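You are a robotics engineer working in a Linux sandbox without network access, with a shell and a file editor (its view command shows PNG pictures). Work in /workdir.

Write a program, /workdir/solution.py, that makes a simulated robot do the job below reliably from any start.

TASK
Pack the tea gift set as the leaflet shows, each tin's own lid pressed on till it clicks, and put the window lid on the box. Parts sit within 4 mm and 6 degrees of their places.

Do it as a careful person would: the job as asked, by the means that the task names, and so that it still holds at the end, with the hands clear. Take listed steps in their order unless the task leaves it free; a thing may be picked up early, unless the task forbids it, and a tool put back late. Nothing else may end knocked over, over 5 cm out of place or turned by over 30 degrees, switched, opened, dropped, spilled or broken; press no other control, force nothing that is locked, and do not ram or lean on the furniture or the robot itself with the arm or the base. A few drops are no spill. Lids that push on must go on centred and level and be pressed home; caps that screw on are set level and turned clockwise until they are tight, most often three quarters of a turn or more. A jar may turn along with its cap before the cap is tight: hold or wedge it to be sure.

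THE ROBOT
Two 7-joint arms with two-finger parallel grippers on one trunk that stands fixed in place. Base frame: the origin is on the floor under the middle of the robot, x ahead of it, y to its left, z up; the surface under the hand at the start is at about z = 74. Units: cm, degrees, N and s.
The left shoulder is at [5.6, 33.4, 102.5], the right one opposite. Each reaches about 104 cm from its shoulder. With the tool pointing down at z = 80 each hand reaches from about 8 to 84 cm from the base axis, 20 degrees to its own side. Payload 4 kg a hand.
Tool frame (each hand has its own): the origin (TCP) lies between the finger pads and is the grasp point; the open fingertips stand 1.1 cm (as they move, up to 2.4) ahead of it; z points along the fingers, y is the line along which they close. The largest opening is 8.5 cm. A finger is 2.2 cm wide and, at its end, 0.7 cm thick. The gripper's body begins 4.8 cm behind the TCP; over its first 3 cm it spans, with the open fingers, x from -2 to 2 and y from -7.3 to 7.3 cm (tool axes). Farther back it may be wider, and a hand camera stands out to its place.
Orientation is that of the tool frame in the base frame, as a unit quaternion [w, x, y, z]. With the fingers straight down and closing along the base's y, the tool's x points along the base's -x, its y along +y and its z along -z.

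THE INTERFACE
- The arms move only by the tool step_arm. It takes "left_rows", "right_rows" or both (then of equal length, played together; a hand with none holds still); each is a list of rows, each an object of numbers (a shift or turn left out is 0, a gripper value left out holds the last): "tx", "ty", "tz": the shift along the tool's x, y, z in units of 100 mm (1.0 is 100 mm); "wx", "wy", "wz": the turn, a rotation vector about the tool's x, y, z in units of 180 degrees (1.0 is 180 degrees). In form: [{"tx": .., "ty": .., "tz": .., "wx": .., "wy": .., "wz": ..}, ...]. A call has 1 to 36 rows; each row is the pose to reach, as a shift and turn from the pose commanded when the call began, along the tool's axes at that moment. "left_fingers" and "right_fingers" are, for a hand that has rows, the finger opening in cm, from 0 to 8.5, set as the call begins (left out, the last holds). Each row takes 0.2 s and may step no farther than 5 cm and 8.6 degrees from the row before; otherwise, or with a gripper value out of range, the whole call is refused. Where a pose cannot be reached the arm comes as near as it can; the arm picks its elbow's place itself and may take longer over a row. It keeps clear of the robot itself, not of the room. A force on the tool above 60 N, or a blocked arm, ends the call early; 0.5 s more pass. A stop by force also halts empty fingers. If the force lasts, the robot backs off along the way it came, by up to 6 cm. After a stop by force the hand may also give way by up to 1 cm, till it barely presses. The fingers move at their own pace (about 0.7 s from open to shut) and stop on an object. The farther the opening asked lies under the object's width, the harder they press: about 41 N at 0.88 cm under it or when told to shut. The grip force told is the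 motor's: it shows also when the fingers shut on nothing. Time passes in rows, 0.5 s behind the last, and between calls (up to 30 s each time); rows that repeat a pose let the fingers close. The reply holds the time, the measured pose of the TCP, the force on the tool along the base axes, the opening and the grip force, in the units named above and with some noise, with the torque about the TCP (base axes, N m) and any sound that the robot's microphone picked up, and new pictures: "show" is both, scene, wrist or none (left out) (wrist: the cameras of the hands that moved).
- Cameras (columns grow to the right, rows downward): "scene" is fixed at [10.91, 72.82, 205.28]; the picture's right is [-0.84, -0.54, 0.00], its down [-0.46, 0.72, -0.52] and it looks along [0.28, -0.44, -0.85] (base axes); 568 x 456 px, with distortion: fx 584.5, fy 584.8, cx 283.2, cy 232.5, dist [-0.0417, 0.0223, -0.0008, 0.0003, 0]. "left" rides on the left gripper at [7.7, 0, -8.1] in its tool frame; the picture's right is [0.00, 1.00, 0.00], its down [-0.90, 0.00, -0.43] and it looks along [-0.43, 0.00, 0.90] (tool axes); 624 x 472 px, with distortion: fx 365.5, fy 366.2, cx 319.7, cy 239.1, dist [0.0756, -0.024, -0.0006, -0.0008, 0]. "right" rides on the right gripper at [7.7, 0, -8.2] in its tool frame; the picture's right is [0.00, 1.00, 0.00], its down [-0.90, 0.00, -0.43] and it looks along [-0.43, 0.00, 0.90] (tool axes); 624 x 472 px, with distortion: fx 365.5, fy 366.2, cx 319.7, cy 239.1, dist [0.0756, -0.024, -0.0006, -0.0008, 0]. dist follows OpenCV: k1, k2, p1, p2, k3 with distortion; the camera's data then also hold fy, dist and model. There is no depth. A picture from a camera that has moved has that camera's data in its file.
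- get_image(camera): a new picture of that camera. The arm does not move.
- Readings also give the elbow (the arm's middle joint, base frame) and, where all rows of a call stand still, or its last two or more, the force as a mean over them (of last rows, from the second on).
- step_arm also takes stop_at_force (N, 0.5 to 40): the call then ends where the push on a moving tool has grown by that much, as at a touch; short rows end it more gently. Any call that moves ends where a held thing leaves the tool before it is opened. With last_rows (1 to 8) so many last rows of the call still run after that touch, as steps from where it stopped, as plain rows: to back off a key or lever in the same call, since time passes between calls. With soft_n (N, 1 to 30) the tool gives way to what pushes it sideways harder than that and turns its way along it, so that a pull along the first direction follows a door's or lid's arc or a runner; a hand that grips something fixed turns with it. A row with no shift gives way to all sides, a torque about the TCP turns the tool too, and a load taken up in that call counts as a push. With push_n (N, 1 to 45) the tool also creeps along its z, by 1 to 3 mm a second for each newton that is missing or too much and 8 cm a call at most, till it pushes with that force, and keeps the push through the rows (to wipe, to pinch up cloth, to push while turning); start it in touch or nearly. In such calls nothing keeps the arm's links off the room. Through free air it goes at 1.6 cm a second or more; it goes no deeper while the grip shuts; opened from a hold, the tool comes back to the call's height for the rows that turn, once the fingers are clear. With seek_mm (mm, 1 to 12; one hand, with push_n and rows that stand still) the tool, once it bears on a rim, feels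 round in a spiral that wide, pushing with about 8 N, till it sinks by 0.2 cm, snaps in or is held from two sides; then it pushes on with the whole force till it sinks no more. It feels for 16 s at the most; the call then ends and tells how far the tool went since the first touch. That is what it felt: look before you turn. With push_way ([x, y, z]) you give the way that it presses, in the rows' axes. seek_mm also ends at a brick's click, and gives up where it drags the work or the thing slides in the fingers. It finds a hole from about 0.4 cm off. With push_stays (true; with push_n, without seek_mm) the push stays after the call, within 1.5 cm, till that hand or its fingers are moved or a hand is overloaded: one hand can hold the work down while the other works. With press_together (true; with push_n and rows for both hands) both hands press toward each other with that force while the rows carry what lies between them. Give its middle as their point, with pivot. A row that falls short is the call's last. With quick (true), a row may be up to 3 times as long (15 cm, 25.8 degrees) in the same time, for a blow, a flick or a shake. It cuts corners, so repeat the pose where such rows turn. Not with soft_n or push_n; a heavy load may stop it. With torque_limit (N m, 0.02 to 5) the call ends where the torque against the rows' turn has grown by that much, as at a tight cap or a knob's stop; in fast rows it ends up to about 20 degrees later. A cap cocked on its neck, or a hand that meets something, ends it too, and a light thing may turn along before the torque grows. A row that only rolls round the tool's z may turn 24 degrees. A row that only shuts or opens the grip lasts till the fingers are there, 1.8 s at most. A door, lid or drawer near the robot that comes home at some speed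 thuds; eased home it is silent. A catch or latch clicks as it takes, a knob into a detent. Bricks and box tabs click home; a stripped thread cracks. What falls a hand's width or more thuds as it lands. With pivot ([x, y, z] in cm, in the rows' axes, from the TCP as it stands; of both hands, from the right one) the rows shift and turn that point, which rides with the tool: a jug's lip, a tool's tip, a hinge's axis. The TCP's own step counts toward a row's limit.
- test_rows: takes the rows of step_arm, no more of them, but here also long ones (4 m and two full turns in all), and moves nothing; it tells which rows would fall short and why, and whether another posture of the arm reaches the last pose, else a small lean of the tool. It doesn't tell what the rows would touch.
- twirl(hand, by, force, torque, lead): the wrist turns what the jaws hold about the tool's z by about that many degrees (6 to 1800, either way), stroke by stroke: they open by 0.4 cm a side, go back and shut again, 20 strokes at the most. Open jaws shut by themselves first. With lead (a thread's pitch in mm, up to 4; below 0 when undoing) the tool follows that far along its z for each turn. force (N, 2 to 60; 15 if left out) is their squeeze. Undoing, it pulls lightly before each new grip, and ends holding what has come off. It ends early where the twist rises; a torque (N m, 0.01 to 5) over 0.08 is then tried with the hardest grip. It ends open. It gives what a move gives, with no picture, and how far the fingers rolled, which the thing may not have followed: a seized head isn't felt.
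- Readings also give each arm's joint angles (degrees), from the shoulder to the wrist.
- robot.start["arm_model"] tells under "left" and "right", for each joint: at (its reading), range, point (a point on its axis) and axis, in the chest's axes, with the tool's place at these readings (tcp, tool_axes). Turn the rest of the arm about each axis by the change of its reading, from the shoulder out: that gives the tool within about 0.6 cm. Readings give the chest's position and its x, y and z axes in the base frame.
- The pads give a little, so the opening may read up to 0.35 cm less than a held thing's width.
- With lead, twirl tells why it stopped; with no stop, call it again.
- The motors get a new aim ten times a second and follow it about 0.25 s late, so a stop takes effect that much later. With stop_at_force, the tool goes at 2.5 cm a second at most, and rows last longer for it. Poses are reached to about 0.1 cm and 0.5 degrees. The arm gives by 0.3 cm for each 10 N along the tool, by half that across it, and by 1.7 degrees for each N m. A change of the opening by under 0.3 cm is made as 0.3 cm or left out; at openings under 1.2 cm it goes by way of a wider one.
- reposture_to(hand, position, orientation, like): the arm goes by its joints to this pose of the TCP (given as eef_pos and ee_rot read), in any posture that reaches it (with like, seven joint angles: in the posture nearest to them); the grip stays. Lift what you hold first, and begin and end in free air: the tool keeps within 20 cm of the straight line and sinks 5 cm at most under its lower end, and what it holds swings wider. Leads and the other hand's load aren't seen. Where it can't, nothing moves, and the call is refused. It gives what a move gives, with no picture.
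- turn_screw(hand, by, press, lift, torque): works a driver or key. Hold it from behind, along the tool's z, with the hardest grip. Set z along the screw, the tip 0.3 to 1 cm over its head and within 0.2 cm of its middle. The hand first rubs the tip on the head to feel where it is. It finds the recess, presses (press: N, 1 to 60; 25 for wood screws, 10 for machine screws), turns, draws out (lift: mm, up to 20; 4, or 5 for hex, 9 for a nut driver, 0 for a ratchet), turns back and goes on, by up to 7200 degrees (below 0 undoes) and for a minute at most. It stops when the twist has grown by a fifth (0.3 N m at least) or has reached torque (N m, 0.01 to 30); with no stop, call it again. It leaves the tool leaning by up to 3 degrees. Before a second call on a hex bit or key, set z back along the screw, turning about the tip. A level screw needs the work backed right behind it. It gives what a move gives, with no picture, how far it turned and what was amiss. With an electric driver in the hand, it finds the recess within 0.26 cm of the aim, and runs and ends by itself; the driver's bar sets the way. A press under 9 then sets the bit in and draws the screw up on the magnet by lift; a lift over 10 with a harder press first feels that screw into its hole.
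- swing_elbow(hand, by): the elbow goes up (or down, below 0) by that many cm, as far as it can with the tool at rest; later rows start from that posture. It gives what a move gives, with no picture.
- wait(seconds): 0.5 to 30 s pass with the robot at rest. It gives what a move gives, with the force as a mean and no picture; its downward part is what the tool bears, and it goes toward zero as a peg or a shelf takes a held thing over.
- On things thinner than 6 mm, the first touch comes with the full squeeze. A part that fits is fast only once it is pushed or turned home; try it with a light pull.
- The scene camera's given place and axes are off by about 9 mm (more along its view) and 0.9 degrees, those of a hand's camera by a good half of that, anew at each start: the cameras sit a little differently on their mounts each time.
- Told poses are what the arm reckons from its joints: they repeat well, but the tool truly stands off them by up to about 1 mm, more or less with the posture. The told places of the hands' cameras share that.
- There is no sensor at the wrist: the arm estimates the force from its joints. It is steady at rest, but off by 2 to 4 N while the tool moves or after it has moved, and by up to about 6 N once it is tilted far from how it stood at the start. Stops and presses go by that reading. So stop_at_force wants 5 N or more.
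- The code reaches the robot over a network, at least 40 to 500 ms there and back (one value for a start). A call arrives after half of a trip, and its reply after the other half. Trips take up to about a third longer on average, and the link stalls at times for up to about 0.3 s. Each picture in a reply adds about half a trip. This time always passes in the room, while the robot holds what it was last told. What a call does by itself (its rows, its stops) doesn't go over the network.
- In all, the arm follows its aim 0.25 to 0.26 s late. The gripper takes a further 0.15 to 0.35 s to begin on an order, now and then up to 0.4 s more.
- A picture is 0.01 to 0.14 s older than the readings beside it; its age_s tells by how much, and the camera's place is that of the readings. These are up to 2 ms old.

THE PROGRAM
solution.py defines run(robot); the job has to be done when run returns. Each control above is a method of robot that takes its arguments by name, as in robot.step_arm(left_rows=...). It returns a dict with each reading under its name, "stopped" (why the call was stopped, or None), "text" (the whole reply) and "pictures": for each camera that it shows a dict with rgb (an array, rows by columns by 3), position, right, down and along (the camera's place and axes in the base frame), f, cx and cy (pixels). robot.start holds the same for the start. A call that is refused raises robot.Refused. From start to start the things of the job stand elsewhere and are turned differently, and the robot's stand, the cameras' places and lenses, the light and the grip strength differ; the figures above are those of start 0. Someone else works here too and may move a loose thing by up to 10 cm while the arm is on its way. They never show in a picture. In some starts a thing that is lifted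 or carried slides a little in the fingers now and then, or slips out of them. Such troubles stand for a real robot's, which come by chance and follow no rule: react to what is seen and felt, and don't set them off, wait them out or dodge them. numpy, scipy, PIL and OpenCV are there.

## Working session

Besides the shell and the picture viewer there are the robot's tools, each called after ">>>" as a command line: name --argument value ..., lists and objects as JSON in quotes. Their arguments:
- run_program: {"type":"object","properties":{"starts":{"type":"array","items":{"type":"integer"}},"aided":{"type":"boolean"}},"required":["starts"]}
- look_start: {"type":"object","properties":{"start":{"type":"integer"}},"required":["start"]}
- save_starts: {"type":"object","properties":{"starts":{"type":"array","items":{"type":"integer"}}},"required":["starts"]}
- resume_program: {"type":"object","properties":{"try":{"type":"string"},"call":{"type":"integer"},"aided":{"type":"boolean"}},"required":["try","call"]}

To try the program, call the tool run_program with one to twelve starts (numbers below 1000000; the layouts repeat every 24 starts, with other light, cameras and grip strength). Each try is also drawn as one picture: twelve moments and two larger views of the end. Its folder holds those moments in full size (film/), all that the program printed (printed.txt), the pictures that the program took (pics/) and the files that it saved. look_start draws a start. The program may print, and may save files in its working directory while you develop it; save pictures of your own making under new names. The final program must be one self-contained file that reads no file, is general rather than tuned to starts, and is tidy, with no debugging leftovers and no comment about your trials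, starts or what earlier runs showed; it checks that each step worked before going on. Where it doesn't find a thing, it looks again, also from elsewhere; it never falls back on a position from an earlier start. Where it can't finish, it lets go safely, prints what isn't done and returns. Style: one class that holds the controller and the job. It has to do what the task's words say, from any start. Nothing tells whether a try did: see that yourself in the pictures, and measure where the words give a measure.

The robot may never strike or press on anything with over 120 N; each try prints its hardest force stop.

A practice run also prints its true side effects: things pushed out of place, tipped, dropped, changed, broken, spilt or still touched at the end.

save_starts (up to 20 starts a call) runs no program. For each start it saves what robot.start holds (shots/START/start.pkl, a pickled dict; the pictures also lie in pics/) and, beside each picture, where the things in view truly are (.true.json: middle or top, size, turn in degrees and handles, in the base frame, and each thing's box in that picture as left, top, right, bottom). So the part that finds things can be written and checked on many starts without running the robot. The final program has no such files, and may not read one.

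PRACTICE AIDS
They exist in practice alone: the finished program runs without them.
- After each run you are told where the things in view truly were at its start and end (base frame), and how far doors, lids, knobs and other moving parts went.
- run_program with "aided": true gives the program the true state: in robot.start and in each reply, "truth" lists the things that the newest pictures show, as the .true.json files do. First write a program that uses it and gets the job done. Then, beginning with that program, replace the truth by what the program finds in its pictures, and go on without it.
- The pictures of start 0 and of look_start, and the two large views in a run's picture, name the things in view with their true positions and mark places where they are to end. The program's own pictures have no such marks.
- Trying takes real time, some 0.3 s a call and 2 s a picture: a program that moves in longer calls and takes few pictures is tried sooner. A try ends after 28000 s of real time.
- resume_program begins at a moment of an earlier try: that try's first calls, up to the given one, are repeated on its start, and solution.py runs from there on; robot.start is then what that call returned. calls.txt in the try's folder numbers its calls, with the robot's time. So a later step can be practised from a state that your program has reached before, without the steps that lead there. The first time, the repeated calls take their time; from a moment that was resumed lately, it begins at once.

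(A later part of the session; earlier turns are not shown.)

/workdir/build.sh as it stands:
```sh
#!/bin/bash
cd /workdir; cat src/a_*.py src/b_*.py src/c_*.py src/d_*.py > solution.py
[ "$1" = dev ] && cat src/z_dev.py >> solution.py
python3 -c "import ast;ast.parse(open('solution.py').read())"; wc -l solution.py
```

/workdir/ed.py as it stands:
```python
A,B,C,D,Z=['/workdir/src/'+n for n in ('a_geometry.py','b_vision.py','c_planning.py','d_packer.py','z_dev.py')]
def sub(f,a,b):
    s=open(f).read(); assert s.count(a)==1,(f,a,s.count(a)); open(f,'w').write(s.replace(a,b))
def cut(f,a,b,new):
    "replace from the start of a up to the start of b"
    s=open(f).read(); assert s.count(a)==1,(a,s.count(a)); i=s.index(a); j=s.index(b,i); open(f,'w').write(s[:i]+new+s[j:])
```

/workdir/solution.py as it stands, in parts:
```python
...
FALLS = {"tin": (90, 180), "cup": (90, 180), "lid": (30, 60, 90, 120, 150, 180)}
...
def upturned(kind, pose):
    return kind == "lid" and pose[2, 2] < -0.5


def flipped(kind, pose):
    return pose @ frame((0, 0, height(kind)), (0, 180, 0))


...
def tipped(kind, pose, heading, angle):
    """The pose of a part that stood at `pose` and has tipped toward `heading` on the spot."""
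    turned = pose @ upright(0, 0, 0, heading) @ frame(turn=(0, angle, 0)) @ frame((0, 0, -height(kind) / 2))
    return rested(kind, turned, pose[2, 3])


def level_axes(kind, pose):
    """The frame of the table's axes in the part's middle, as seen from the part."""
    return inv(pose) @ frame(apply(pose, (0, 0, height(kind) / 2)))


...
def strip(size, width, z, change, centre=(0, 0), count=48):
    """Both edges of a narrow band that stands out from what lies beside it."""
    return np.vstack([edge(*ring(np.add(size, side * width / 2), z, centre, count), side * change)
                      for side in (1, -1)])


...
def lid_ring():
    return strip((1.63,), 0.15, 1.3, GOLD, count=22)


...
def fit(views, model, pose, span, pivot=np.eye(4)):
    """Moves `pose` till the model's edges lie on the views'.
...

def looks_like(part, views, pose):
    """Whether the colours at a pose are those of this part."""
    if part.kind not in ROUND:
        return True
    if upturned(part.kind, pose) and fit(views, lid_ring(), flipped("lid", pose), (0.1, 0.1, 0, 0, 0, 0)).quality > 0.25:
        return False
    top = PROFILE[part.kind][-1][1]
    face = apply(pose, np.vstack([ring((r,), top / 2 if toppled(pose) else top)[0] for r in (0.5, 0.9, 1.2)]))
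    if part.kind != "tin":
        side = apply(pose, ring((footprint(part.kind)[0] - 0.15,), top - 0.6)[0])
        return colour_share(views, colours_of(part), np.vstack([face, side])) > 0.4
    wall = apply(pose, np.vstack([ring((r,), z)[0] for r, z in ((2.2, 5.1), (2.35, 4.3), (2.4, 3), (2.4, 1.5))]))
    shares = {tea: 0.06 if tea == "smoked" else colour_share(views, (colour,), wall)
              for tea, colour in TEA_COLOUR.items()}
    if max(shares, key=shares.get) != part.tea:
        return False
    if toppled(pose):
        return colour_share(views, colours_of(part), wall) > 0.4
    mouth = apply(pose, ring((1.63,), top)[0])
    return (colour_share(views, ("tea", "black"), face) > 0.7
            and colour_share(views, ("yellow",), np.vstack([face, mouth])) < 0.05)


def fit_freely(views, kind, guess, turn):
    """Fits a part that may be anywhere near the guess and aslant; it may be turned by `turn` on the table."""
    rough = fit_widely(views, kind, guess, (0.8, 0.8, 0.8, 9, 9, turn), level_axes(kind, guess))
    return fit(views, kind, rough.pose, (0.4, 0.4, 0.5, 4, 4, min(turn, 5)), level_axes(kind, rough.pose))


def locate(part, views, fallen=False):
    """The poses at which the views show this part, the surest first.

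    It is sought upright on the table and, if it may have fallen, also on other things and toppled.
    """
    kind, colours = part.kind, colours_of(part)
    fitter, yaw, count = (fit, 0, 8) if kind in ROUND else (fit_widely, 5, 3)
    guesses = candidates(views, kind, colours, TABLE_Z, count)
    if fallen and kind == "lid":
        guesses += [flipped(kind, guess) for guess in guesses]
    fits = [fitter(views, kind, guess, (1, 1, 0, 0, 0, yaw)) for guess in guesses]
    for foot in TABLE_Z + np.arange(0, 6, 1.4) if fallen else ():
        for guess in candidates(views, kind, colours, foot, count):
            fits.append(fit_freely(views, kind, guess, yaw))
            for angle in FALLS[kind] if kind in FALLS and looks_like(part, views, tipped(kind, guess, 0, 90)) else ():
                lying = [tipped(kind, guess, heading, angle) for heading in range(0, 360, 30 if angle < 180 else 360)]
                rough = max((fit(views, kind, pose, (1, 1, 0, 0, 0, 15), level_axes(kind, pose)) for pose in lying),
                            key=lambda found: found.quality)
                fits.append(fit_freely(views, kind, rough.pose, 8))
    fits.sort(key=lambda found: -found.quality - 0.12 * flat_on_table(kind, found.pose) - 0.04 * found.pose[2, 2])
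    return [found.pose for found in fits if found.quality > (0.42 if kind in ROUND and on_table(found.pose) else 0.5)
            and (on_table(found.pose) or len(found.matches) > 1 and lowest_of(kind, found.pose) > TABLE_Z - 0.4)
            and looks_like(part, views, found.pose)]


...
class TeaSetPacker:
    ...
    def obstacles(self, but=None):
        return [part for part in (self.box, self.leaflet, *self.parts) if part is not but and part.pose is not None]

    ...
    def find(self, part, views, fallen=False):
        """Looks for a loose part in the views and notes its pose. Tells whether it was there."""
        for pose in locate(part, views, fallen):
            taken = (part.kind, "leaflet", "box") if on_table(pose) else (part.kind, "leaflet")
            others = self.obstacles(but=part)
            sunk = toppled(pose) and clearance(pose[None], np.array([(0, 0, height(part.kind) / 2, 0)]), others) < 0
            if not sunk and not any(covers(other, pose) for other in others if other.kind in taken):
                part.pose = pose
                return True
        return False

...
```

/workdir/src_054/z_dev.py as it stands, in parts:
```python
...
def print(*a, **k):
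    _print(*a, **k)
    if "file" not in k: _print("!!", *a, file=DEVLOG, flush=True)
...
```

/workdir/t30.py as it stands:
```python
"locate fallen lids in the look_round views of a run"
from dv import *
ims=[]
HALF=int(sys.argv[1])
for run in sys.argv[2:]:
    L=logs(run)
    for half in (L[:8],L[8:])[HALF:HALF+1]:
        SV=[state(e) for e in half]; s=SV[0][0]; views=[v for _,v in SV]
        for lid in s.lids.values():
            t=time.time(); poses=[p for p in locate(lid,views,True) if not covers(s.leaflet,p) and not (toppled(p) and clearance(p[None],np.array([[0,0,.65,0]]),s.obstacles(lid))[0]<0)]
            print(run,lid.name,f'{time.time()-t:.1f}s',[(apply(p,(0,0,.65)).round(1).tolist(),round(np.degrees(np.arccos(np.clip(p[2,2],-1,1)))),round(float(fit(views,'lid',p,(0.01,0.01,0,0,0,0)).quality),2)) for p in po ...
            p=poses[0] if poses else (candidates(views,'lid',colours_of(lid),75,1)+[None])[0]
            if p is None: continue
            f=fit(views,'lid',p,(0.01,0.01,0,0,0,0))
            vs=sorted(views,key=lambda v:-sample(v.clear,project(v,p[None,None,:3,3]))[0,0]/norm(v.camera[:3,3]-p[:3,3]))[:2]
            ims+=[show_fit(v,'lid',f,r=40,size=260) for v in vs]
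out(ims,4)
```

```bash
cd /workdir && python3 - <<'EOF'
from ed import *
sub(B,'''    if upturned(part.kind, pose) and fit(views, lid_ring(), flipped("lid", pose), (0.1, 0.1, 0, 0, 0, 0)).quality > 0.25:
        return False
''','''    if upturned(part.kind, pose) and shows_ring(views, flipped("lid", pose)):
        return False
''')
sub(B,'''def looks_like(''','''def shows_ring(views, pose):
    """Whether the gold ring on the top of a lid at this pose is there."""
    return fit(views, lid_ring(), pose, (0.1, 0.1, 0, 0, 0, 0)).quality > 0.25


def looks_like(''')
cut(B,'''            for angle in FALLS[kind] if''','''    fits.sort(''','''            if kind in FALLS and looks_like(part, views, tipped(kind, guess, 0, 90)):
                fits += [fit_tipped(views, kind, guess, angle) for angle in FALLS[kind]]
''')
sub(B,'''def locate(''','''def fit_tipped(views, kind, guess, angle):
    """Fits a round part that has tipped by about this angle, whichever way."""
    lying = [tipped(kind, guess, heading, angle) for heading in range(0, 360, 30 if angle < 180 else 360)]
    rough = max((fit(views, kind, pose, (1, 1, 0, 0, 0, 15), level_axes(kind, pose)) for pose in lying),
                key=lambda found: found.quality)
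    return fit_freely(views, kind, rough.pose, 8)


def locate(''')
sub(D,'''        """Looks for a loose part in the views and notes its pose. Tells whether it was there."""
        for pose in locate(part, views, fallen):
''','''        """Looks for a loose part in the views and notes its pose. Tells whether it was there."""
        others = self.obstacles(but=part)
        for pose in locate(part, views, fallen):
''')
sub(D,'''            others = self.obstacles(but=part)
            sunk''','''            sunk''')
EOF
./build.sh && awk 'length>120' solution.py | wc -l && python3 - <<'EOF'
import ast,collections,re
src=open('/workdir/solution.py').read(); tree=ast.parse(src)
words=collections.Counter(re.findall(r'[A-Za-z_]\w*',src))
defs=[n.name for n in ast.walk(tree) if isinstance(n,(ast.FunctionDef,ast.ClassDef))]
defs+=[x.id for n in tree.body if isinstance(n,ast.Assign) for t in n.targets for x in ast.walk(t) if isinstance(x,ast.Name)]
defs+=[(a.asname or a.name) for n in tree.body if isinstance(n,(ast.Import,ast.ImportFrom)) for a in n.names]
print('unused',[d for d in defs if words[d]<2])
for f in ast.walk(tree):
    if isinstance(f,ast.FunctionDef):
        st={n.id for n in ast.walk(f) if isinstance(n,ast.Name) and isinstance(n.ctx,ast.Store)}|{a.arg for a in f.args.args}
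        ld={n.id for n in ast.walk(f) if isinstance(n,ast.Name) and isinstance(n.ctx,ast.Load)}
        if st-ld-{'_','self'}: print(f.name,st-ld-{'_','self'})
print([l for l in src.splitlines() if '#' in l and not l.strip().startswith('# ---')])
EOF
python3 t15.py 1,1,1 130 170 && timeout 500 python3 t30.py 1 044
```

```text
1477 solution.py
0
unused ['__init__']
['TRAVEL_Z = TABLE_Z + 7.4    # nothing but the leaflet stands this high', '# The set. Pockets are given in the frame of the foam, which is that of the box but for height.', '# How much higher a part stands when it misses its seat.', '# Outlines as (radius, height) or (half length, half width, height), from the foot upward.', '# The angles from upright at which round parts may come to rest after a fall.', "# How parts are held: grips as (x, y, heading, width) in the part's frame, how high the fingers' ends stay", '# above its foot, and the tool\'s tilts. The window lid ("cover") is taken by its handle and the foam by a', "# web between two pockets, where slanted fingers wedge and don't sink in.", '# How far a held part may slide and turn, with y the line along which the fingers close; foam also squashes.', "# Hue, saturation and value ranges in a picture that is balanced on the table's colour.", '# Directions in RGB in which the colour changes across an edge; ANY takes every change.', '# The convex pieces that hide what lies behind a part; the window lid has two windows.', "        # Its ends are open: past one that faces away, the trough's bottom is the outline.", '    # With the elbow on top, neither the upper arm should stand upright nor the wrist be straight.', '        # The fingers centre and align the part; only the misses along their faces remain.', '        # A squashed thing keeps its size across the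 squash, which tells how far from the camera it is.']
1,1,1 good 2
044 jasmine lid 44.5s [([78.0, 34.7, 74.6], 180, 0.92), ([78.0, 34.7, 74.5], 179, 0.96), ([78.0, 34.8, 74.5], 178, 0.94), ([78.0, 34.7, 74.6], 0, 0.59), ([78.0, 34.9, 75.6], 177, 0.74)]
044 oolong lid 45.4s [([42.5, -10.9, 74.6], 180, 0.95), ([42.5, -10.9, 74.6], 178, 0.93), ([42.4, -10.9, 74.6], 179, 0.93), ([42.5, -10.9, 75.1], 159, 0.86), ([42.5, -10.9, 75.2], 168, 0.85)]
044 rose lid 42.0s [([66.8, -1.5, 74.6], 180, 0.86), ([66.9, -1.5, 74.4], 178, 0.83), ([66.9, -1.5, 74.4], 180, 0.82), ([66.9, -1.4, 75.4], 156, 0.77), ([66.9, -1.4, 75.3], 165, 0.74)]
044 smoked lid 165.6s [([53.5, 5.6, 77.5], 8, 0.85), ([53.5, 5.6, 77.5], 6, 0.85), ([53.5, 5.7, 77.4], 14, 0.83), ([53.5, 5.6, 77.5], 12, 0.84), ([53.5, 5.6, 77.7], 82, 0.75)]
```

```bash
cd /workdir && wc -l solution.py && ls && ls runs | tail -15 && grep -n "dev\b" solution.py | head
```

```text
1477 solution.py
build.sh
cal008.pkl
dv.py
e1.py
e10.py
e11.py
e2.py
e3.py
e4.py
e5.py
e6.py
e7.py
e8.py
e9.py
ed.py
exp_base.py
good_046.py
lib_truth.py
meas.py
mont.py
off1.py
pics
resume.py
runs
sab.py
shots
solution.py
src
src_020
src_022
src_025
src_035
src_041
src_054
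start0
sumdev.py
t1.py
t10.py
t11.py
t12.py
t13.py
t14.py
t15.py
t16.py
t17.py
t18.py
t19.py
t2.py
t20.py
t21.py
t22.py
t23.py
t24.py
t25.py
t26.py
t27.py
t28.py
t29.py
t3.py
t30.py
t31.py
t32.py
t4.py
t5.py
t6.py
t7.py
t8.py
t9.py
view
x1.py
047_start161
048_start161
049_start161
050_start161
051_start161
052_start161
053_start161
054_start161
055_start170
055_start171
055_start172
055_start173
055_start174
055_start175
056_start170
```

>>> run_program --starts '[324,325,326,327,328,329,330,331,332,333,334,335]'

```text
start 324: the program ran to its end; ended at 689 s after 214 calls; force stops 0; side effects: none; picture: runs/057_start324/film.png
truly, at the start (base frame, cm): tea set box middle [46.7, -3.6, 76.0], turned 161.0 degrees; foam insert middle [62.3, 36.6, 75.2], turned 177.0 degrees; jasmine tea tin middle [57.5, -22.7, 76.6], turned -148.0 degrees; oolong tea tin middle [72.2, 10.1, 76.6], turned 134.0 degrees; rose tea tin middle [66.8, -29.1, 76.6], turned -16.0 degrees; smoked tea tin middle [74.2, 19.9, 76.6], turned 28.0 degrees; tasting cup middle [70.5, -5.4, 75.9], turned -75.0 degrees; tasting cup middle [46.3, -21.1, 75.9], turned -7.0 degrees; tasting cup middle [45.8, 19.0, 75.9], turned -113.0 degrees; bamboo scoop middle [40.5, -31.4, 74.9], turned -171.0 degrees; window lid middle [66.7, -52.8, 77.2], turned -180.0 degrees; jasmine tin lid middle [64.4, 18.6, 74.6], turned -162.0 degrees; oolong tin lid middle [74.8, -15.3, 74.6], turned -5.0 degrees; rose tin lid middle [55.1, 18.0, 74.6], turned 69.0 degrees; smoked tin lid middle [73.4, -37.4, 74.6], turned -61.0 degrees
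truly, at the end (base frame, cm): tea set box middle [46.8, -3.7, 76.0], turned 161.0 degrees; foam insert middle [46.9, -3.8, 75.6], turned -19.0 degrees; jasmine tea tin middle [38.4, 2.5, 77.0], turned -71.0 degrees; oolong tea tin middle [44.7, 0.4, 77.0], turned 85.0 degrees; smoked tea tin middle [57.2, -4.0, 77.0], turned -21.0 degrees; tasting cup middle [35.9, -3.5, 76.3], turned -132.0 degrees; window lid middle [46.8, -3.7, 79.6], turned 161.0 degrees; jasmine tin lid middle [38.4, 2.5, 79.3], turned 166.0 degrees; oolong tin lid middle [44.7, 0.4, 79.3], turned 5.0 degrees; rose tin lid middle [50.9, -1.7, 79.3], turned 49.0 degrees; smoked tin lid middle [57.2, -4.0, 79.3], turned -56.0 degrees
The set is packed and closed.

start 325: the program ran to its end; ended at 619 s after 211 calls; force stops 0; side effects: none; picture: runs/057_start325/film.png
truly, at the start (base frame, cm): tea set box middle [57.8, 0.5, 76.0], turned -90.0 degrees; foam insert middle [50.7, 43.0, 75.2], turned 171.0 degrees; jasmine tea tin middle [55.0, -30.6, 76.6], turned -99.0 degrees; oolong tea tin middle [70.8, -4.4, 76.6], turned -80.0 degrees; rose tea tin middle [73.5, -16.2, 76.6], turned 142.0 degrees; smoked tea tin middle [71.2, 13.3, 76.6], turned 13.0 degrees; tasting cup middle [36.2, 12.1, 75.9], turned 77.0 degrees; tasting cup middle [59.3, -22.7, 75.9], turned 71.0 degrees; tasting cup middle [67.0, 24.7, 75.9], turned 172.0 degrees; bamboo scoop middle [37.1, -17.2, 74.9], turned 6.0 degrees; window lid middle [62.3, -50.9, 77.2], turned 173.0 degrees; jasmine tin lid middle [43.4, 26.9, 74.6], turned -16.0 degrees; oolong tin lid middle [69.9, -28.3, 74.6], turned 12.0 degrees; rose tin lid middle [40.0, -5.4, 74.6], turned 52.0 degrees;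 smoked tin lid middle [65.3, -36.1, 74.6], turned -112.0 degrees
truly, at the end (base frame, cm): tea set box middle [58.0, 0.4, 76.0], turned -90.0 degrees; foam insert middle [58.1, 0.4, 75.6], turned -90.0 degrees; jasmine tea tin middle [61.3, 10.3, 77.0], turned -86.0 degrees; oolong tea tin middle [61.4, 3.7, 77.0], turned -91.0 degrees; rose tea tin middle [61.4, -2.8, 77.0], turned 160.0 degrees; smoked tea tin middle [61.5, -9.5, 77.0], turned 19.0 degrees; tasting cup middle [54.6, 10.8, 76.3], turned 90.0 degrees; tasting cup middle [54.7, 5.0, 76.3], turned 72.0 degrees; tasting cup middle [54.8, -0.8, 76.3], turned 161.0 degrees; bamboo scoop middle [54.8, -8.5, 76.9], turned 90.0 degrees; window lid middle [58.1, 0.3, 79.6], turned -90.0 degrees; jasmine tin lid middle [61.3, 10.3, 79.3], turned -33.0 degrees; oolong tin lid middle [61.4, 3.7, 79.3], turned 42.0 degrees; rose tin lid middle [61.4, -2.8, 79.3], turned 45.0 degrees; smoked tin lid middle [61.5, -9.5, 79.3], turned -106.0 degrees
The set is packed and closed.

start 326: the program ran to its end; ended at 615 s after 210 calls; force stops 0; side effects: none; picture: runs/057_start326/film.png
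truly, at the start (base frame, cm): tea set box middle [63.5, -3.0, 76.0], turned -90.0 degrees; foam insert middle [77.0, 34.1, 75.2], turned -178.0 degrees; jasmine tea tin middle [77.8, -7.4, 76.6], turned 115.0 degrees; oolong tea tin middle [63.8, 19.1, 76.6], turned 132.0 degrees; rose tea tin middle [42.7, -20.1, 76.6], turned -127.0 degrees; smoked tea tin middle [79.0, 18.7, 76.6], turned 171.0 degrees; tasting cup middle [41.4, 2.3, 75.9], turned 56.0 degrees; tasting cup middle [66.7, -29.3, 75.9], turned -89.0 degrees; tasting cup middle [46.2, 11.0, 75.9], turned -20.0 degrees; bamboo scoop middle [43.5, -9.0, 74.9], turned -62.0 degrees; window lid middle [70.8, -43.8, 77.2], turned 177.0 degrees; jasmine tin lid middle [42.1, 30.2, 74.6], turned -132.0 degrees; oolong tin lid middle [57.0, -26.9, 74.6], turned 66.0 degrees; rose tin lid middle [77.6, 1.5, 74.6], turned 95.0 degrees; smoked tin lid middle [78.4, -30.0, 74.6], turned 43.0 degrees
truly, at the end (base frame, cm): tea set box middle [63.7, -3.0, 76.0], turned -89.0 degrees; foam insert middle [63.8, -3.0, 75.6], turned -89.0 degrees; jasmine tea tin middle [67.0, 6.9, 77.0], turned 122.0 degrees; oolong tea tin middle [67.1, 0.4, 77.0], turned 133.0 degrees; rose tea tin middle [67.0, -6.2, 77.0], turned -152.0 degrees; smoked tea tin middle [67.2, -12.9, 77.0], turned 154.0 degrees; tasting cup middle [60.4, -4.1, 76.3], turned 29.0 degrees; tasting cup middle [60.3, 7.3, 76.3], turned -89.0 degrees; tasting cup middle [60.3, 1.5, 76.3], turned -1.0 degrees; bamboo scoop middle [60.5, -12.0, 76.9], turned -89.0 degrees; window lid middle [63.7, -3.0, 79.6], turned -89.0 degrees; jasmine tin lid middle [67.0, 6.9, 79.3], turned -90.0 degrees; oolong tin lid middle [67.1, 0.4, 79.3], turned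 60.0 degrees; rose tin lid middle [67.0, -6.2, 79.3], turned 127.0 degrees; smoked tin lid middle [67.2, -12.9, 79.3], turned 121.0 degrees
The set is packed and closed.

start 327: the program ran to its end; ended at 663 s after 215 calls; force stops 0; side effects: none; picture: runs/057_start327/film.png
truly, at the start (base frame, cm): tea set box middle [47.8, -6.7, 76.0], turned 13.0 degrees; foam insert middle [51.4, 44.8, 75.2], turned 1.0 degrees; jasmine tea tin middle [73.4, -39.6, 76.6], turned 125.0 degrees; oolong tea tin middle [64.8, 10.2, 76.6], turned 16.0 degrees; rose tea tin middle [72.5, -10.7, 76.6], turned 88.0 degrees; smoked tea tin middle [36.0, 9.9, 76.6], turned -32.0 degrees; tasting cup middle [87.9, 37.3, 75.9], turned 42.0 degrees; tasting cup middle [62.6, -25.0, 75.9], turned 19.0 degrees; tasting cup middle [60.3, 18.3, 75.9], turned 149.0 degrees; bamboo scoop middle [39.2, -26.1, 74.9], turned -77.0 degrees; window lid middle [51.1, -50.5, 77.2], turned 14.0 degrees; jasmine tin lid middle [33.3, 19.5, 74.6], turned 166.0 degrees; oolong tin lid middle [53.8, -33.3, 74.6], turned 24.0 degrees; rose tin lid middle [69.5, 33.7, 74.6], turned -7.0 degrees; smoked tin lid middle [70.7, -28.7, 74.6], turned -65.0 degrees; leaflet middle [89.7, -3.0, 87.3], turned -90.0 degrees
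truly, at the end (base frame, cm): tea set box middle [48.2, -6.7, 76.0], turned 14.0 degrees; foam insert middle [48.3, -6.8, 75.6], turned -166.0 degrees; jasmine tea tin middle [58.7, -7.4, 77.0], turned 169.0 degrees; oolong tea tin middle [52.3, -9.1, 77.0], turned 18.0 degrees; rose tea tin middle [45.8, -10.7, 77.0], turned 114.0 degrees; smoked tea tin middle [39.5, -12.4, 77.0], turned -143.0 degrees; tasting cup middle [57.5, -1.0, 76.3], turned 97.0 degrees; tasting cup middle [51.8, -2.4, 76.3], turned 57.0 degrees; tasting cup middle [46.3, -3.8, 76.3], turned 145.0 degrees; bamboo scoop middle [38.8, -5.7, 76.9], turned -166.0 degrees; window lid middle [48.2, -6.7, 79.6], turned 15.0 degrees; jasmine tin lid middle [58.7, -7.4, 79.3], turned 132.0 degrees; oolong tin lid middle [52.3, -9.1, 79.3], turned 51.0 degrees; rose tin lid middle [45.8, -10.7, 79.3], turned -35.0 degrees; smoked tin lid middle [39.5, -12.4, 79.3], turned -39.0 degrees
The set is packed and closed.

start 328: the program ran to its end; ended at 638 s after 214 calls; force stops 0; side effects: none; picture: runs/057_start328/film.png
truly, at the start (base frame, cm): tea set box middle [49.8, 0.5, 76.0], turned -81.0 degrees; foam insert middle [70.8, 44.8, 75.2], turned 17.0 degrees; jasmine tea tin middle [67.0, -3.2, 76.6], turned -103.0 degrees; oolong tea tin middle [76.3, 20.8, 76.6], turned -161.0 degrees; rose tea tin middle [84.8, -28.1, 76.6], turned -144.0 degrees; smoked tea tin middle [66.4, 10.6, 76.6], turned -120.0 degrees; tasting cup middle [62.3, 27.1, 75.9], turned -22.0 degrees; tasting cup middle [64.3, -12.1, 75.9], turned -64.0 degrees; tasting cup middle [81.8, 28.1, 75.9], turned 89.0 degrees; bamboo scoop middle [53.2, -29.3, 74.9], turned -93.0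 degrees; window lid middle [81.3, -45.0, 77.2], turned -15.0 degrees; jasmine tin lid middle [66.8, 20.0, 74.6], turned 179.0 degrees; oolong tin lid middle [43.8, -26.1, 74.6], turned 59.0 degrees; rose tin lid middle [75.9, 6.2, 74.6], turned 133.0 degrees; smoked tin lid middle [63.4, -26.2, 74.6], turned -62.0 degrees
truly, at the end (base frame, cm): tea set box middle [50.0, 0.2, 76.0], turned -79.0 degrees; foam insert middle [50.0, 0.1, 75.6], turned -79.0 degrees; jasmine tea tin middle [51.3, 10.6, 77.0], turned -2.0 degrees; oolong tea tin middle [52.6, 4.1, 77.0], turned -84.0 degrees; rose tea tin middle [53.9, -2.4, 77.0], turned -98.0 degrees; smoked tea tin middle [55.2, -8.9, 77.0], turned -110.0 degrees; tasting cup middle [47.0, -1.6, 76.3], turned -18.0 degrees; tasting cup middle [45.9, 4.1, 76.3], turned -60.0 degrees; tasting cup middle [44.8, 9.7, 76.3], turned -8.0 degrees; bamboo scoop middle [48.3, -9.2, 76.9], turned -79.0 degrees; window lid middle [50.1, 0.2, 79.6], turned 101.0 degrees; jasmine tin lid middle [51.3, 10.6, 79.3], turned 166.0 degrees; oolong tin lid middle [52.6, 4.1, 79.3], turned 88.0 degrees; rose tin lid middle [53.9, -2.4, 79.3], turned 119.0 degrees; smoked tin lid middle [55.2, -8.9, 79.3], turned -46.0 degrees
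The set is packed and closed.

start 329: the program ran to its end; ended at 615 s after 212 calls; force stops 0; side effects: none; picture: runs/057_start329/film.png
truly, at the start (base frame, cm): tea set box middle [56.2, -5.2, 76.0], turned -92.0 degrees; foam insert middle [73.7, 42.5, 75.2], turned 171.0 degrees; jasmine tea tin middle [78.1, -38.0, 76.6], turned -72.0 degrees; oolong tea tin middle [69.8, -2.5, 76.6], turned -85.0 degrees; rose tea tin middle [56.7, -32.3, 76.6], turned -9.0 degrees; smoked tea tin middle [72.3, 14.3, 76.6], turned -130.0 degrees; tasting cup middle [78.4, 26.7, 75.9], turned 81.0 degrees; tasting cup middle [34.0, -14.8, 75.9], turned 179.0 degrees; tasting cup middle [70.6, 5.3, 75.9], turned 63.0 degrees; bamboo scoop middle [71.5, -24.5, 74.9], turned -158.0 degrees; window lid middle [56.4, -48.6, 77.2], turned 20.0 degrees; jasmine tin lid middle [45.8, 27.5, 74.6], turned 99.0 degrees; oolong tin lid middle [69.2, -13.9, 74.6], turned -9.0 degrees; rose tin lid middle [59.2, 16.0, 74.6], turned 87.0 degrees; smoked tin lid middle [41.7, -6.0, 74.6], turned -132.0 degrees
truly, at the end (base frame, cm): tea set box middle [56.3, -4.9, 76.0], turned -91.0 degrees; foam insert middle [56.4, -5.0, 75.6], turned -91.0 degrees; jasmine tea tin middle [59.7, 4.8, 77.0], turned -48.0 degrees; oolong tea tin middle [59.7, -1.7, 77.0], turned -103.0 degrees; rose tea tin middle [59.6, -8.4, 77.0], turned 3.0 degrees; smoked tea tin middle [59.3, -15.0, 77.0], turned -126.0 degrees; tasting cup middle [53.1, -0.4, 76.3], turned 69.0 degrees; tasting cup middle [53.2, 5.4, 76.3], turned 173.0 degrees; tasting cup middle [53.0, -6.3, 76.3], turned 70.0 degrees; bamboo scoop middle [52.9, -13.9, 76.9], turned -91.0 degrees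; window lid middle [56.3, -4.9, 79.6], turned 89.0 degrees; jasmine tin lid middle [59.7, 4.8, 79.3], turned 80.0 degrees; oolong tin lid middle [59.7, -1.7, 79.3], turned 15.0 degrees; rose tin lid middle [59.6, -8.4, 79.3], turned 68.0 degrees; smoked tin lid middle [59.3, -15.0, 79.3], turned -152.0 degrees
The set is packed and closed.

start 330: the program ran to its end; ended at 832 s after 273 calls; force stops 0; side effects: none; picture: runs/057_start330/film.png
truly, at the start (base frame, cm): tea set box middle [59.1, 7.4, 76.0], turned -90.0 degrees; foam insert middle [63.2, 51.6, 75.2], turned -4.0 degrees; jasmine tea tin middle [73.3, -0.5, 76.6], turned -137.0 degrees; oolong tea tin middle [66.2, 26.4, 76.6], turned 174.0 degrees; rose tea tin middle [72.4, -10.4, 76.6], turned -162.0 degrees; smoked tea tin middle [48.1, 33.0, 76.6], turned -5.0 degrees; tasting cup middle [38.9, 14.7, 75.9], turned 94.0 degrees; tasting cup middle [32.0, -16.0, 75.9], turned 77.0 degrees; tasting cup middle [75.0, 12.2, 75.9], turned -98.0 degrees; bamboo scoop middle [45.6, -0.6, 74.9], turned 83.0 degrees; window lid middle [64.3, -32.7, 77.2], turned -11.0 degrees; jasmine tin lid middle [77.6, 34.5, 74.6], turned -61.0 degrees; oolong tin lid middle [53.2, -16.2, 74.6], turned -46.0 degrees; rose tin lid middle [58.1, 31.4, 74.6], turned -60.0 degrees; smoked tin lid middle [64.1, -12.0, 74.6], turned -6.0 degrees
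truly, at the end (base frame, cm): tea set box middle [59.2, 7.5, 76.0], turned -89.0 degrees; foam insert middle [59.3, 7.4, 75.6], turned -89.0 degrees; jasmine tea tin middle [62.4, 17.4, 77.0], turned -143.0 degrees; oolong tea tin middle [62.4, 10.7, 77.0], turned -173.0 degrees; rose tea tin middle [62.5, 4.3, 77.0], turned -172.0 degrees; smoked tea tin middle [62.5, -2.4, 77.0], turned -38.0 degrees; tasting cup middle [55.7, 12.0, 76.3], turned 111.0 degrees; tasting cup middle [55.7, 17.8, 76.3], turned -150.0 degrees; tasting cup middle [55.8, 6.2, 76.3], turned -97.0 degrees; bamboo scoop middle [56.1, -1.5, 76.9], turned 91.0 degrees; window lid middle [59.2, 7.5, 79.6], turned 91.0 degrees; jasmine tin lid middle [62.4, 17.4, 79.3], turned -79.0 degrees; oolong tin lid middle [62.4, 10.7, 79.3], turned -21.0 degrees; rose tin lid middle [62.5, 4.3, 79.3], turned -89.0 degrees; smoked tin lid middle [62.5, -2.4, 79.3], turned -24.0 degrees
rose tin: it slipped out of the fingers
rose tin: it isn't where it was
smoked tin: it slipped out of the fingers
The set is packed and closed.

start 331: the program ran to its end; ended at 711 s after 239 calls; force stops 0; side effects: none; picture: runs/057_start331/film.png
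truly, at the start (base frame, cm): tea set box middle [58.5, 7.0, 76.0], turned -90.0 degrees; foam insert middle [66.5, 47.2, 75.2], turned 79.0 degrees; jasmine tea tin middle [71.9, -16.9, 76.6], turned 72.0 degrees; oolong tea tin middle [45.4, 16.7, 76.6], turned -102.0 degrees; rose tea tin middle [44.3, -18.6, 76.6], turned -169.0 degrees; smoked tea tin middle [71.7, 6.7, 76.6], turned 95.0 degrees; tasting cup middle [63.1, 26.6, 75.9], turned -163.0 degrees; tasting cup middle [66.5, -25.7, 75.9], turned -98.0 degrees; tasting cup middle [43.1, 42.0, 75.9], turned 100.0 degrees; bamboo scoop middle [40.6, -26.5, 74.9], turned -147.0 degrees; window lid middle [68.3, -41.2, 77.2], turned 10.0 degrees; jasmine tin lid middle [40.5, 28.0, 74.6], turned 139.0 degrees; oolong tin lid middle [63.3, -15.6, 74.6], turned 123.0 degrees; rose tin lid middle [39.7, 5.7, 74.6], turned 60.0 degrees; smoked tin lid middle [55.6, -15.1, 74.6], turned -95.0 degrees; leaflet middle [88.7, 6.8, 87.3], turned -88.0 degrees
truly, at the end (base frame, cm): tea set box middle [58.8, 6.8, 76.0], turned -89.0 degrees; foam insert middle [58.9, 6.8, 75.6], turned -89.0 degrees; jasmine tea tin middle [61.9, 16.9, 77.0], turned 79.0 degrees; oolong tea tin middle [62.1, 10.2, 77.0], turned -90.0 degrees; rose tea tin middle [62.0, 3.6, 77.0], turned 175.0 degrees; smoked tea tin middle [62.2, -3.0, 77.0], turned 95.0 degrees; tasting cup middle [55.5, 11.4, 76.3], turned -169.0 degrees; tasting cup middle [55.4, 17.3, 76.3], turned -20.0 degrees; bamboo scoop middle [55.6, -2.1, 76.9], turned -90.0 degrees; window lid middle [58.9, 6.8, 79.6], turned 91.0 degrees; jasmine tin lid middle [61.9, 16.9, 79.3], turned 128.0 degrees; oolong tin lid middle [62.1, 10.2, 79.3], turned 147.0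 degrees; rose tin lid middle [62.0, 3.6, 79.3], turned 57.0 degrees; smoked tin lid middle [62.2, -3.0, 79.3], turned -88.0 degrees
rose lid: the fingers met something
The set is packed and closed.

start 332: the program ran to its end; ended at 559 s after 209 calls; force stops 0; side effects: none; picture: runs/057_start332/film.png
truly, at the start (base frame, cm): tea set box middle [52.2, 5.1, 76.0], turned -167.0 degrees; foam insert middle [70.0, 43.7, 75.2], turned -4.0 degrees; jasmine tea tin middle [52.2, -28.0, 76.6], turned 127.0 degrees; oolong tea tin middle [72.9, -7.0, 76.6], turned -12.0 degrees; rose tea tin middle [70.2, -20.4, 76.6], turned 57.0 degrees; smoked tea tin middle [74.8, 27.3, 76.6], turned 124.0 degrees; tasting cup middle [60.5, 29.6, 75.9], turned 161.0 degrees; tasting cup middle [59.8, -19.8, 75.9], turned 19.0 degrees; tasting cup middle [73.0, 16.9, 75.9], turned 44.0 degrees; bamboo scoop middle [46.4, -10.2, 74.9], turned -3.0 degrees; window lid middle [79.4, -50.4, 77.2], turned 22.0 degrees; jasmine tin lid middle [51.6, 27.3, 74.6], turned 85.0 degrees; oolong tin lid middle [76.7, 4.7, 74.6], turned 89.0 degrees; rose tin lid middle [88.0, 28.2, 74.6], turned -92.0 degrees; smoked tin lid middle [59.9, -11.7, 74.6], turned 146.0 degrees
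truly, at the end (base frame, cm): tea set box middle [52.3, 5.1, 76.0], turned -167.0 degrees; foam insert middle [52.3, 5.2, 75.6], turned -167.0 degrees; oolong tea tin middle [56.3, 2.9, 77.0], turned 13.0 degrees; rose tea tin middle [49.7, 1.4, 77.0], turned 159.0 degrees; tasting cup middle [56.0, 9.6, 76.3], turned 143.0 degrees; tasting cup middle [50.4, 8.3, 76.3], turned 51.0 degrees; tasting cup middle [61.6, 11.0, 76.3], turned 45.0 degrees; bamboo scoop middle [42.9, 6.5, 76.9], turned 13.0 degrees; window lid middle [52.4, 5.1, 79.6], turned 13.0 degrees; jasmine tin lid middle [62.7, 4.3, 79.3], turned 62.0 degrees; oolong tin lid middle [56.3, 2.9, 79.3], turned 79.0 degrees; rose tin lid middle [49.7, 1.4, 79.3], turned -138.0 degrees; smoked tin lid middle [43.4, 0.0, 79.3], turned 165.0 degrees
The set is packed and closed.

start 333: the program ran to its end; ended at 667 s after 231 calls; force stops 0; side effects: none; picture: runs/057_start333/film.png
truly, at the start (base frame, cm): tea set box middle [54.2, 2.5, 76.0], turned -169.0 degrees; foam insert middle [82.3, 54.9, 75.2], turned -15.0 degrees; jasmine tea tin middle [76.4, -1.0, 76.6], turned 105.0 degrees; oolong tea tin middle [76.7, 29.7, 76.6], turned 54.0 degrees; rose tea tin middle [66.3, -12.6, 76.6], turned 9.0 degrees; smoked tea tin middle [54.5, 39.2, 76.6], turned 133.0 degrees; tasting cup middle [45.0, 19.5, 75.9], turned 74.0 degrees; tasting cup middle [79.0, 7.9, 75.9], turned -68.0 degrees; tasting cup middle [57.4, 26.6, 75.9], turned 107.0 degrees; bamboo scoop middle [49.5, -26.8, 74.9], turned -169.0 degrees; window lid middle [79.6, -37.5, 77.2], turned 2.0 degrees; jasmine tin lid middle [57.6, 18.7, 74.6], turned 136.0 degrees; oolong tin lid middle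 [58.5, -17.4, 74.6], turned 113.0 degrees; rose tin lid middle [75.2, 18.9, 74.6], turned 128.0 degrees; smoked tin lid middle [75.9, -19.1, 74.6], turned -115.0 degrees
truly, at the end (base frame, cm): tea set box middle [54.4, 2.4, 76.0], turned -169.0 degrees; foam insert middle [54.4, 2.4, 75.6], turned -169.0 degrees; jasmine tea tin middle [64.8, 1.2, 77.0], turned 128.0 degrees; oolong tea tin middle [58.4, 0.0, 77.0], turned 29.0 degrees; rose tea tin middle [51.8, -1.4, 77.0], turned 32.0 degrees; smoked tea tin middle [45.4, -2.5, 77.0], turned 74.0 degrees; tasting cup middle [64.0, 7.7, 76.3], turned 85.0 degrees; tasting cup middle [52.6, 5.4, 76.3], turned -158.0 degrees; tasting cup middle [58.4, 6.6, 76.3], turned 94.0 degrees; window lid middle [54.4, 2.5, 79.6], turned 11.0 degrees; jasmine tin lid middle [64.8, 1.2, 79.3], turned 122.0 degrees; oolong tin lid middle [58.4, 0.0, 79.3], turned 124.0 degrees; rose tin lid middle [51.8, -1.4, 79.3], turned 103.0 degrees; smoked tin lid middle [45.4, -2.5, 79.3], turned -86.0 degrees
smoked tin: it isn't where it was
The set is packed and closed.

start 334: the program ran to its end; ended at 674 s after 220 calls; force stops 0; side effects: none; picture: runs/057_start334/film.png
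truly, at the start (base frame, cm): tea set box middle [40.8, -3.0, 76.0], turned -137.0 degrees; foam insert middle [64.5, 43.8, 75.2], turned 9.0 degrees; jasmine tea tin middle [65.9, -0.1, 76.6], turned 76.0 degrees; oolong tea tin middle [44.9, 27.0, 76.6], turned -90.0 degrees; rose tea tin middle [89.1, -22.5, 76.6], turned -87.0 degrees; smoked tea tin middle [71.7, 20.3, 76.6], turned 45.0 degrees; tasting cup middle [61.4, 8.2, 75.9], turned 100.0 degrees; tasting cup middle [62.3, -14.4, 75.9], turned 10.0 degrees; tasting cup middle [62.0, 15.9, 75.9], turned -21.0 degrees; bamboo scoop middle [44.7, -30.2, 74.9], turned 148.0 degrees; window lid middle [65.3, -45.5, 77.2], turned 10.0 degrees; jasmine tin lid middle [62.8, 25.5, 74.6], turned 136.0 degrees; oolong tin lid middle [72.0, -11.0, 74.6], turned 40.0 degrees; rose tin lid middle [71.5, 9.5, 74.6], turned -61.0 degrees; smoked tin lid middle [68.8, -24.9, 74.6], turned 138.0 degrees
truly, at the end (base frame, cm): tea set box middle [40.8, -3.0, 76.0], turned -137.0 degrees; foam insert middle [40.8, -3.1, 75.6], turned -137.0 degrees; jasmine tea tin middle [50.3, 1.3, 77.0], turned 112.0 degrees; oolong tea tin middle [45.5, -3.2, 77.0], turned -70.0 degrees; rose tea tin middle [40.6, -7.6, 77.0], turned -140.0 degrees; tasting cup middle [41.9, 2.5, 76.3], turned 64.0 degrees; tasting cup middle [37.7, -1.5, 76.3], turned 64.0 degrees; tasting cup middle [46.1, 6.3, 76.3], turned -158.0 degrees; bamboo scoop middle [32.0, -6.7, 76.9], turned -137.0 degrees; window lid middle [40.8, -3.0, 79.6], turned 43.0 degrees; jasmine tin lid middle [50.3, 1.3, 79.3], turned 107.0 degrees; oolong tin lid middle [45.5, -3.2, 79.3], turned 77.0 degrees; rose tin lid middle [40.6, -7.6, 79.3], turned -102.0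 degrees; smoked tin lid middle [35.8, -12.1, 79.3], turned 169.0 degrees
The set is packed and closed.

start 335: the program ran to its end; ended at 664 s after 237 calls; force stops 0; side effects: none; picture: runs/057_start335/film.png
truly, at the start (base frame, cm): tea set box middle [58.1, -2.3, 76.0], turned -92.0 degrees; foam insert middle [69.2, 45.0, 75.2], turned 13.0 degrees; jasmine tea tin middle [53.1, -45.6, 76.6], turned -124.0 degrees; oolong tea tin middle [62.2, 21.2, 76.6], turned 137.0 degrees; rose tea tin middle [50.5, -26.7, 76.6], turned 94.0 degrees; smoked tea tin middle [72.2, -8.7, 76.6], turned 62.0 degrees; tasting cup middle [42.5, 18.0, 75.9], turned 122.0 degrees; tasting cup middle [67.4, -21.9, 75.9], turned -161.0 degrees; tasting cup middle [43.1, -3.2, 75.9], turned 172.0 degrees; bamboo scoop middle [45.4, -39.8, 74.9], turned 90.0 degrees; window lid middle [79.8, -48.6, 77.2], turned 5.0 degrees; jasmine tin lid middle [71.9, -0.3, 74.6], turned -24.0 degrees; oolong tin lid middle [58.9, -27.3, 74.6], turned -171.0 degrees; rose tin lid middle [52.3, 27.7, 74.6], turned -34.0 degrees; smoked tin lid middle [82.3, -34.2, 74.6], turned 174.0 degrees
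truly, at the end (base frame, cm): tea set box middle [58.2, -2.1, 76.0], turned -92.0 degrees; foam insert middle [58.3, -2.2, 75.6], turned -92.0 degrees; jasmine tea tin middle [61.8, 7.6, 77.0], turned -96.0 degrees; oolong tea tin middle [61.6, 1.0, 77.0], turned 135.0 degrees; rose tea tin middle [61.3, -5.5, 77.0], turned 32.0 degrees; smoked tea tin middle [61.1, -12.1, 77.0], turned 64.0 degrees; tasting cup middle [55.3, 8.4, 76.3], turned -151.0 degrees; tasting cup middle [55.0, 2.5, 76.3], turned -159.0 degrees; bamboo scoop middle [54.6, -10.9, 76.9], turned 88.0 degrees; window lid middle [58.3, -2.1, 79.6], turned 88.0 degrees; jasmine tin lid middle [61.8, 7.6, 79.3], turned -37.0 degrees; oolong tin lid middle [61.6, 1.0, 79.3], turned -149.0 degrees; rose tin lid middle [61.3, -5.5, 79.3], turned -60.0 degrees; smoked tin lid middle [61.1, -12.1, 79.3], turned -116.0 degrees
window lid: it slipped out of the fingers
The set is packed and closed.
```

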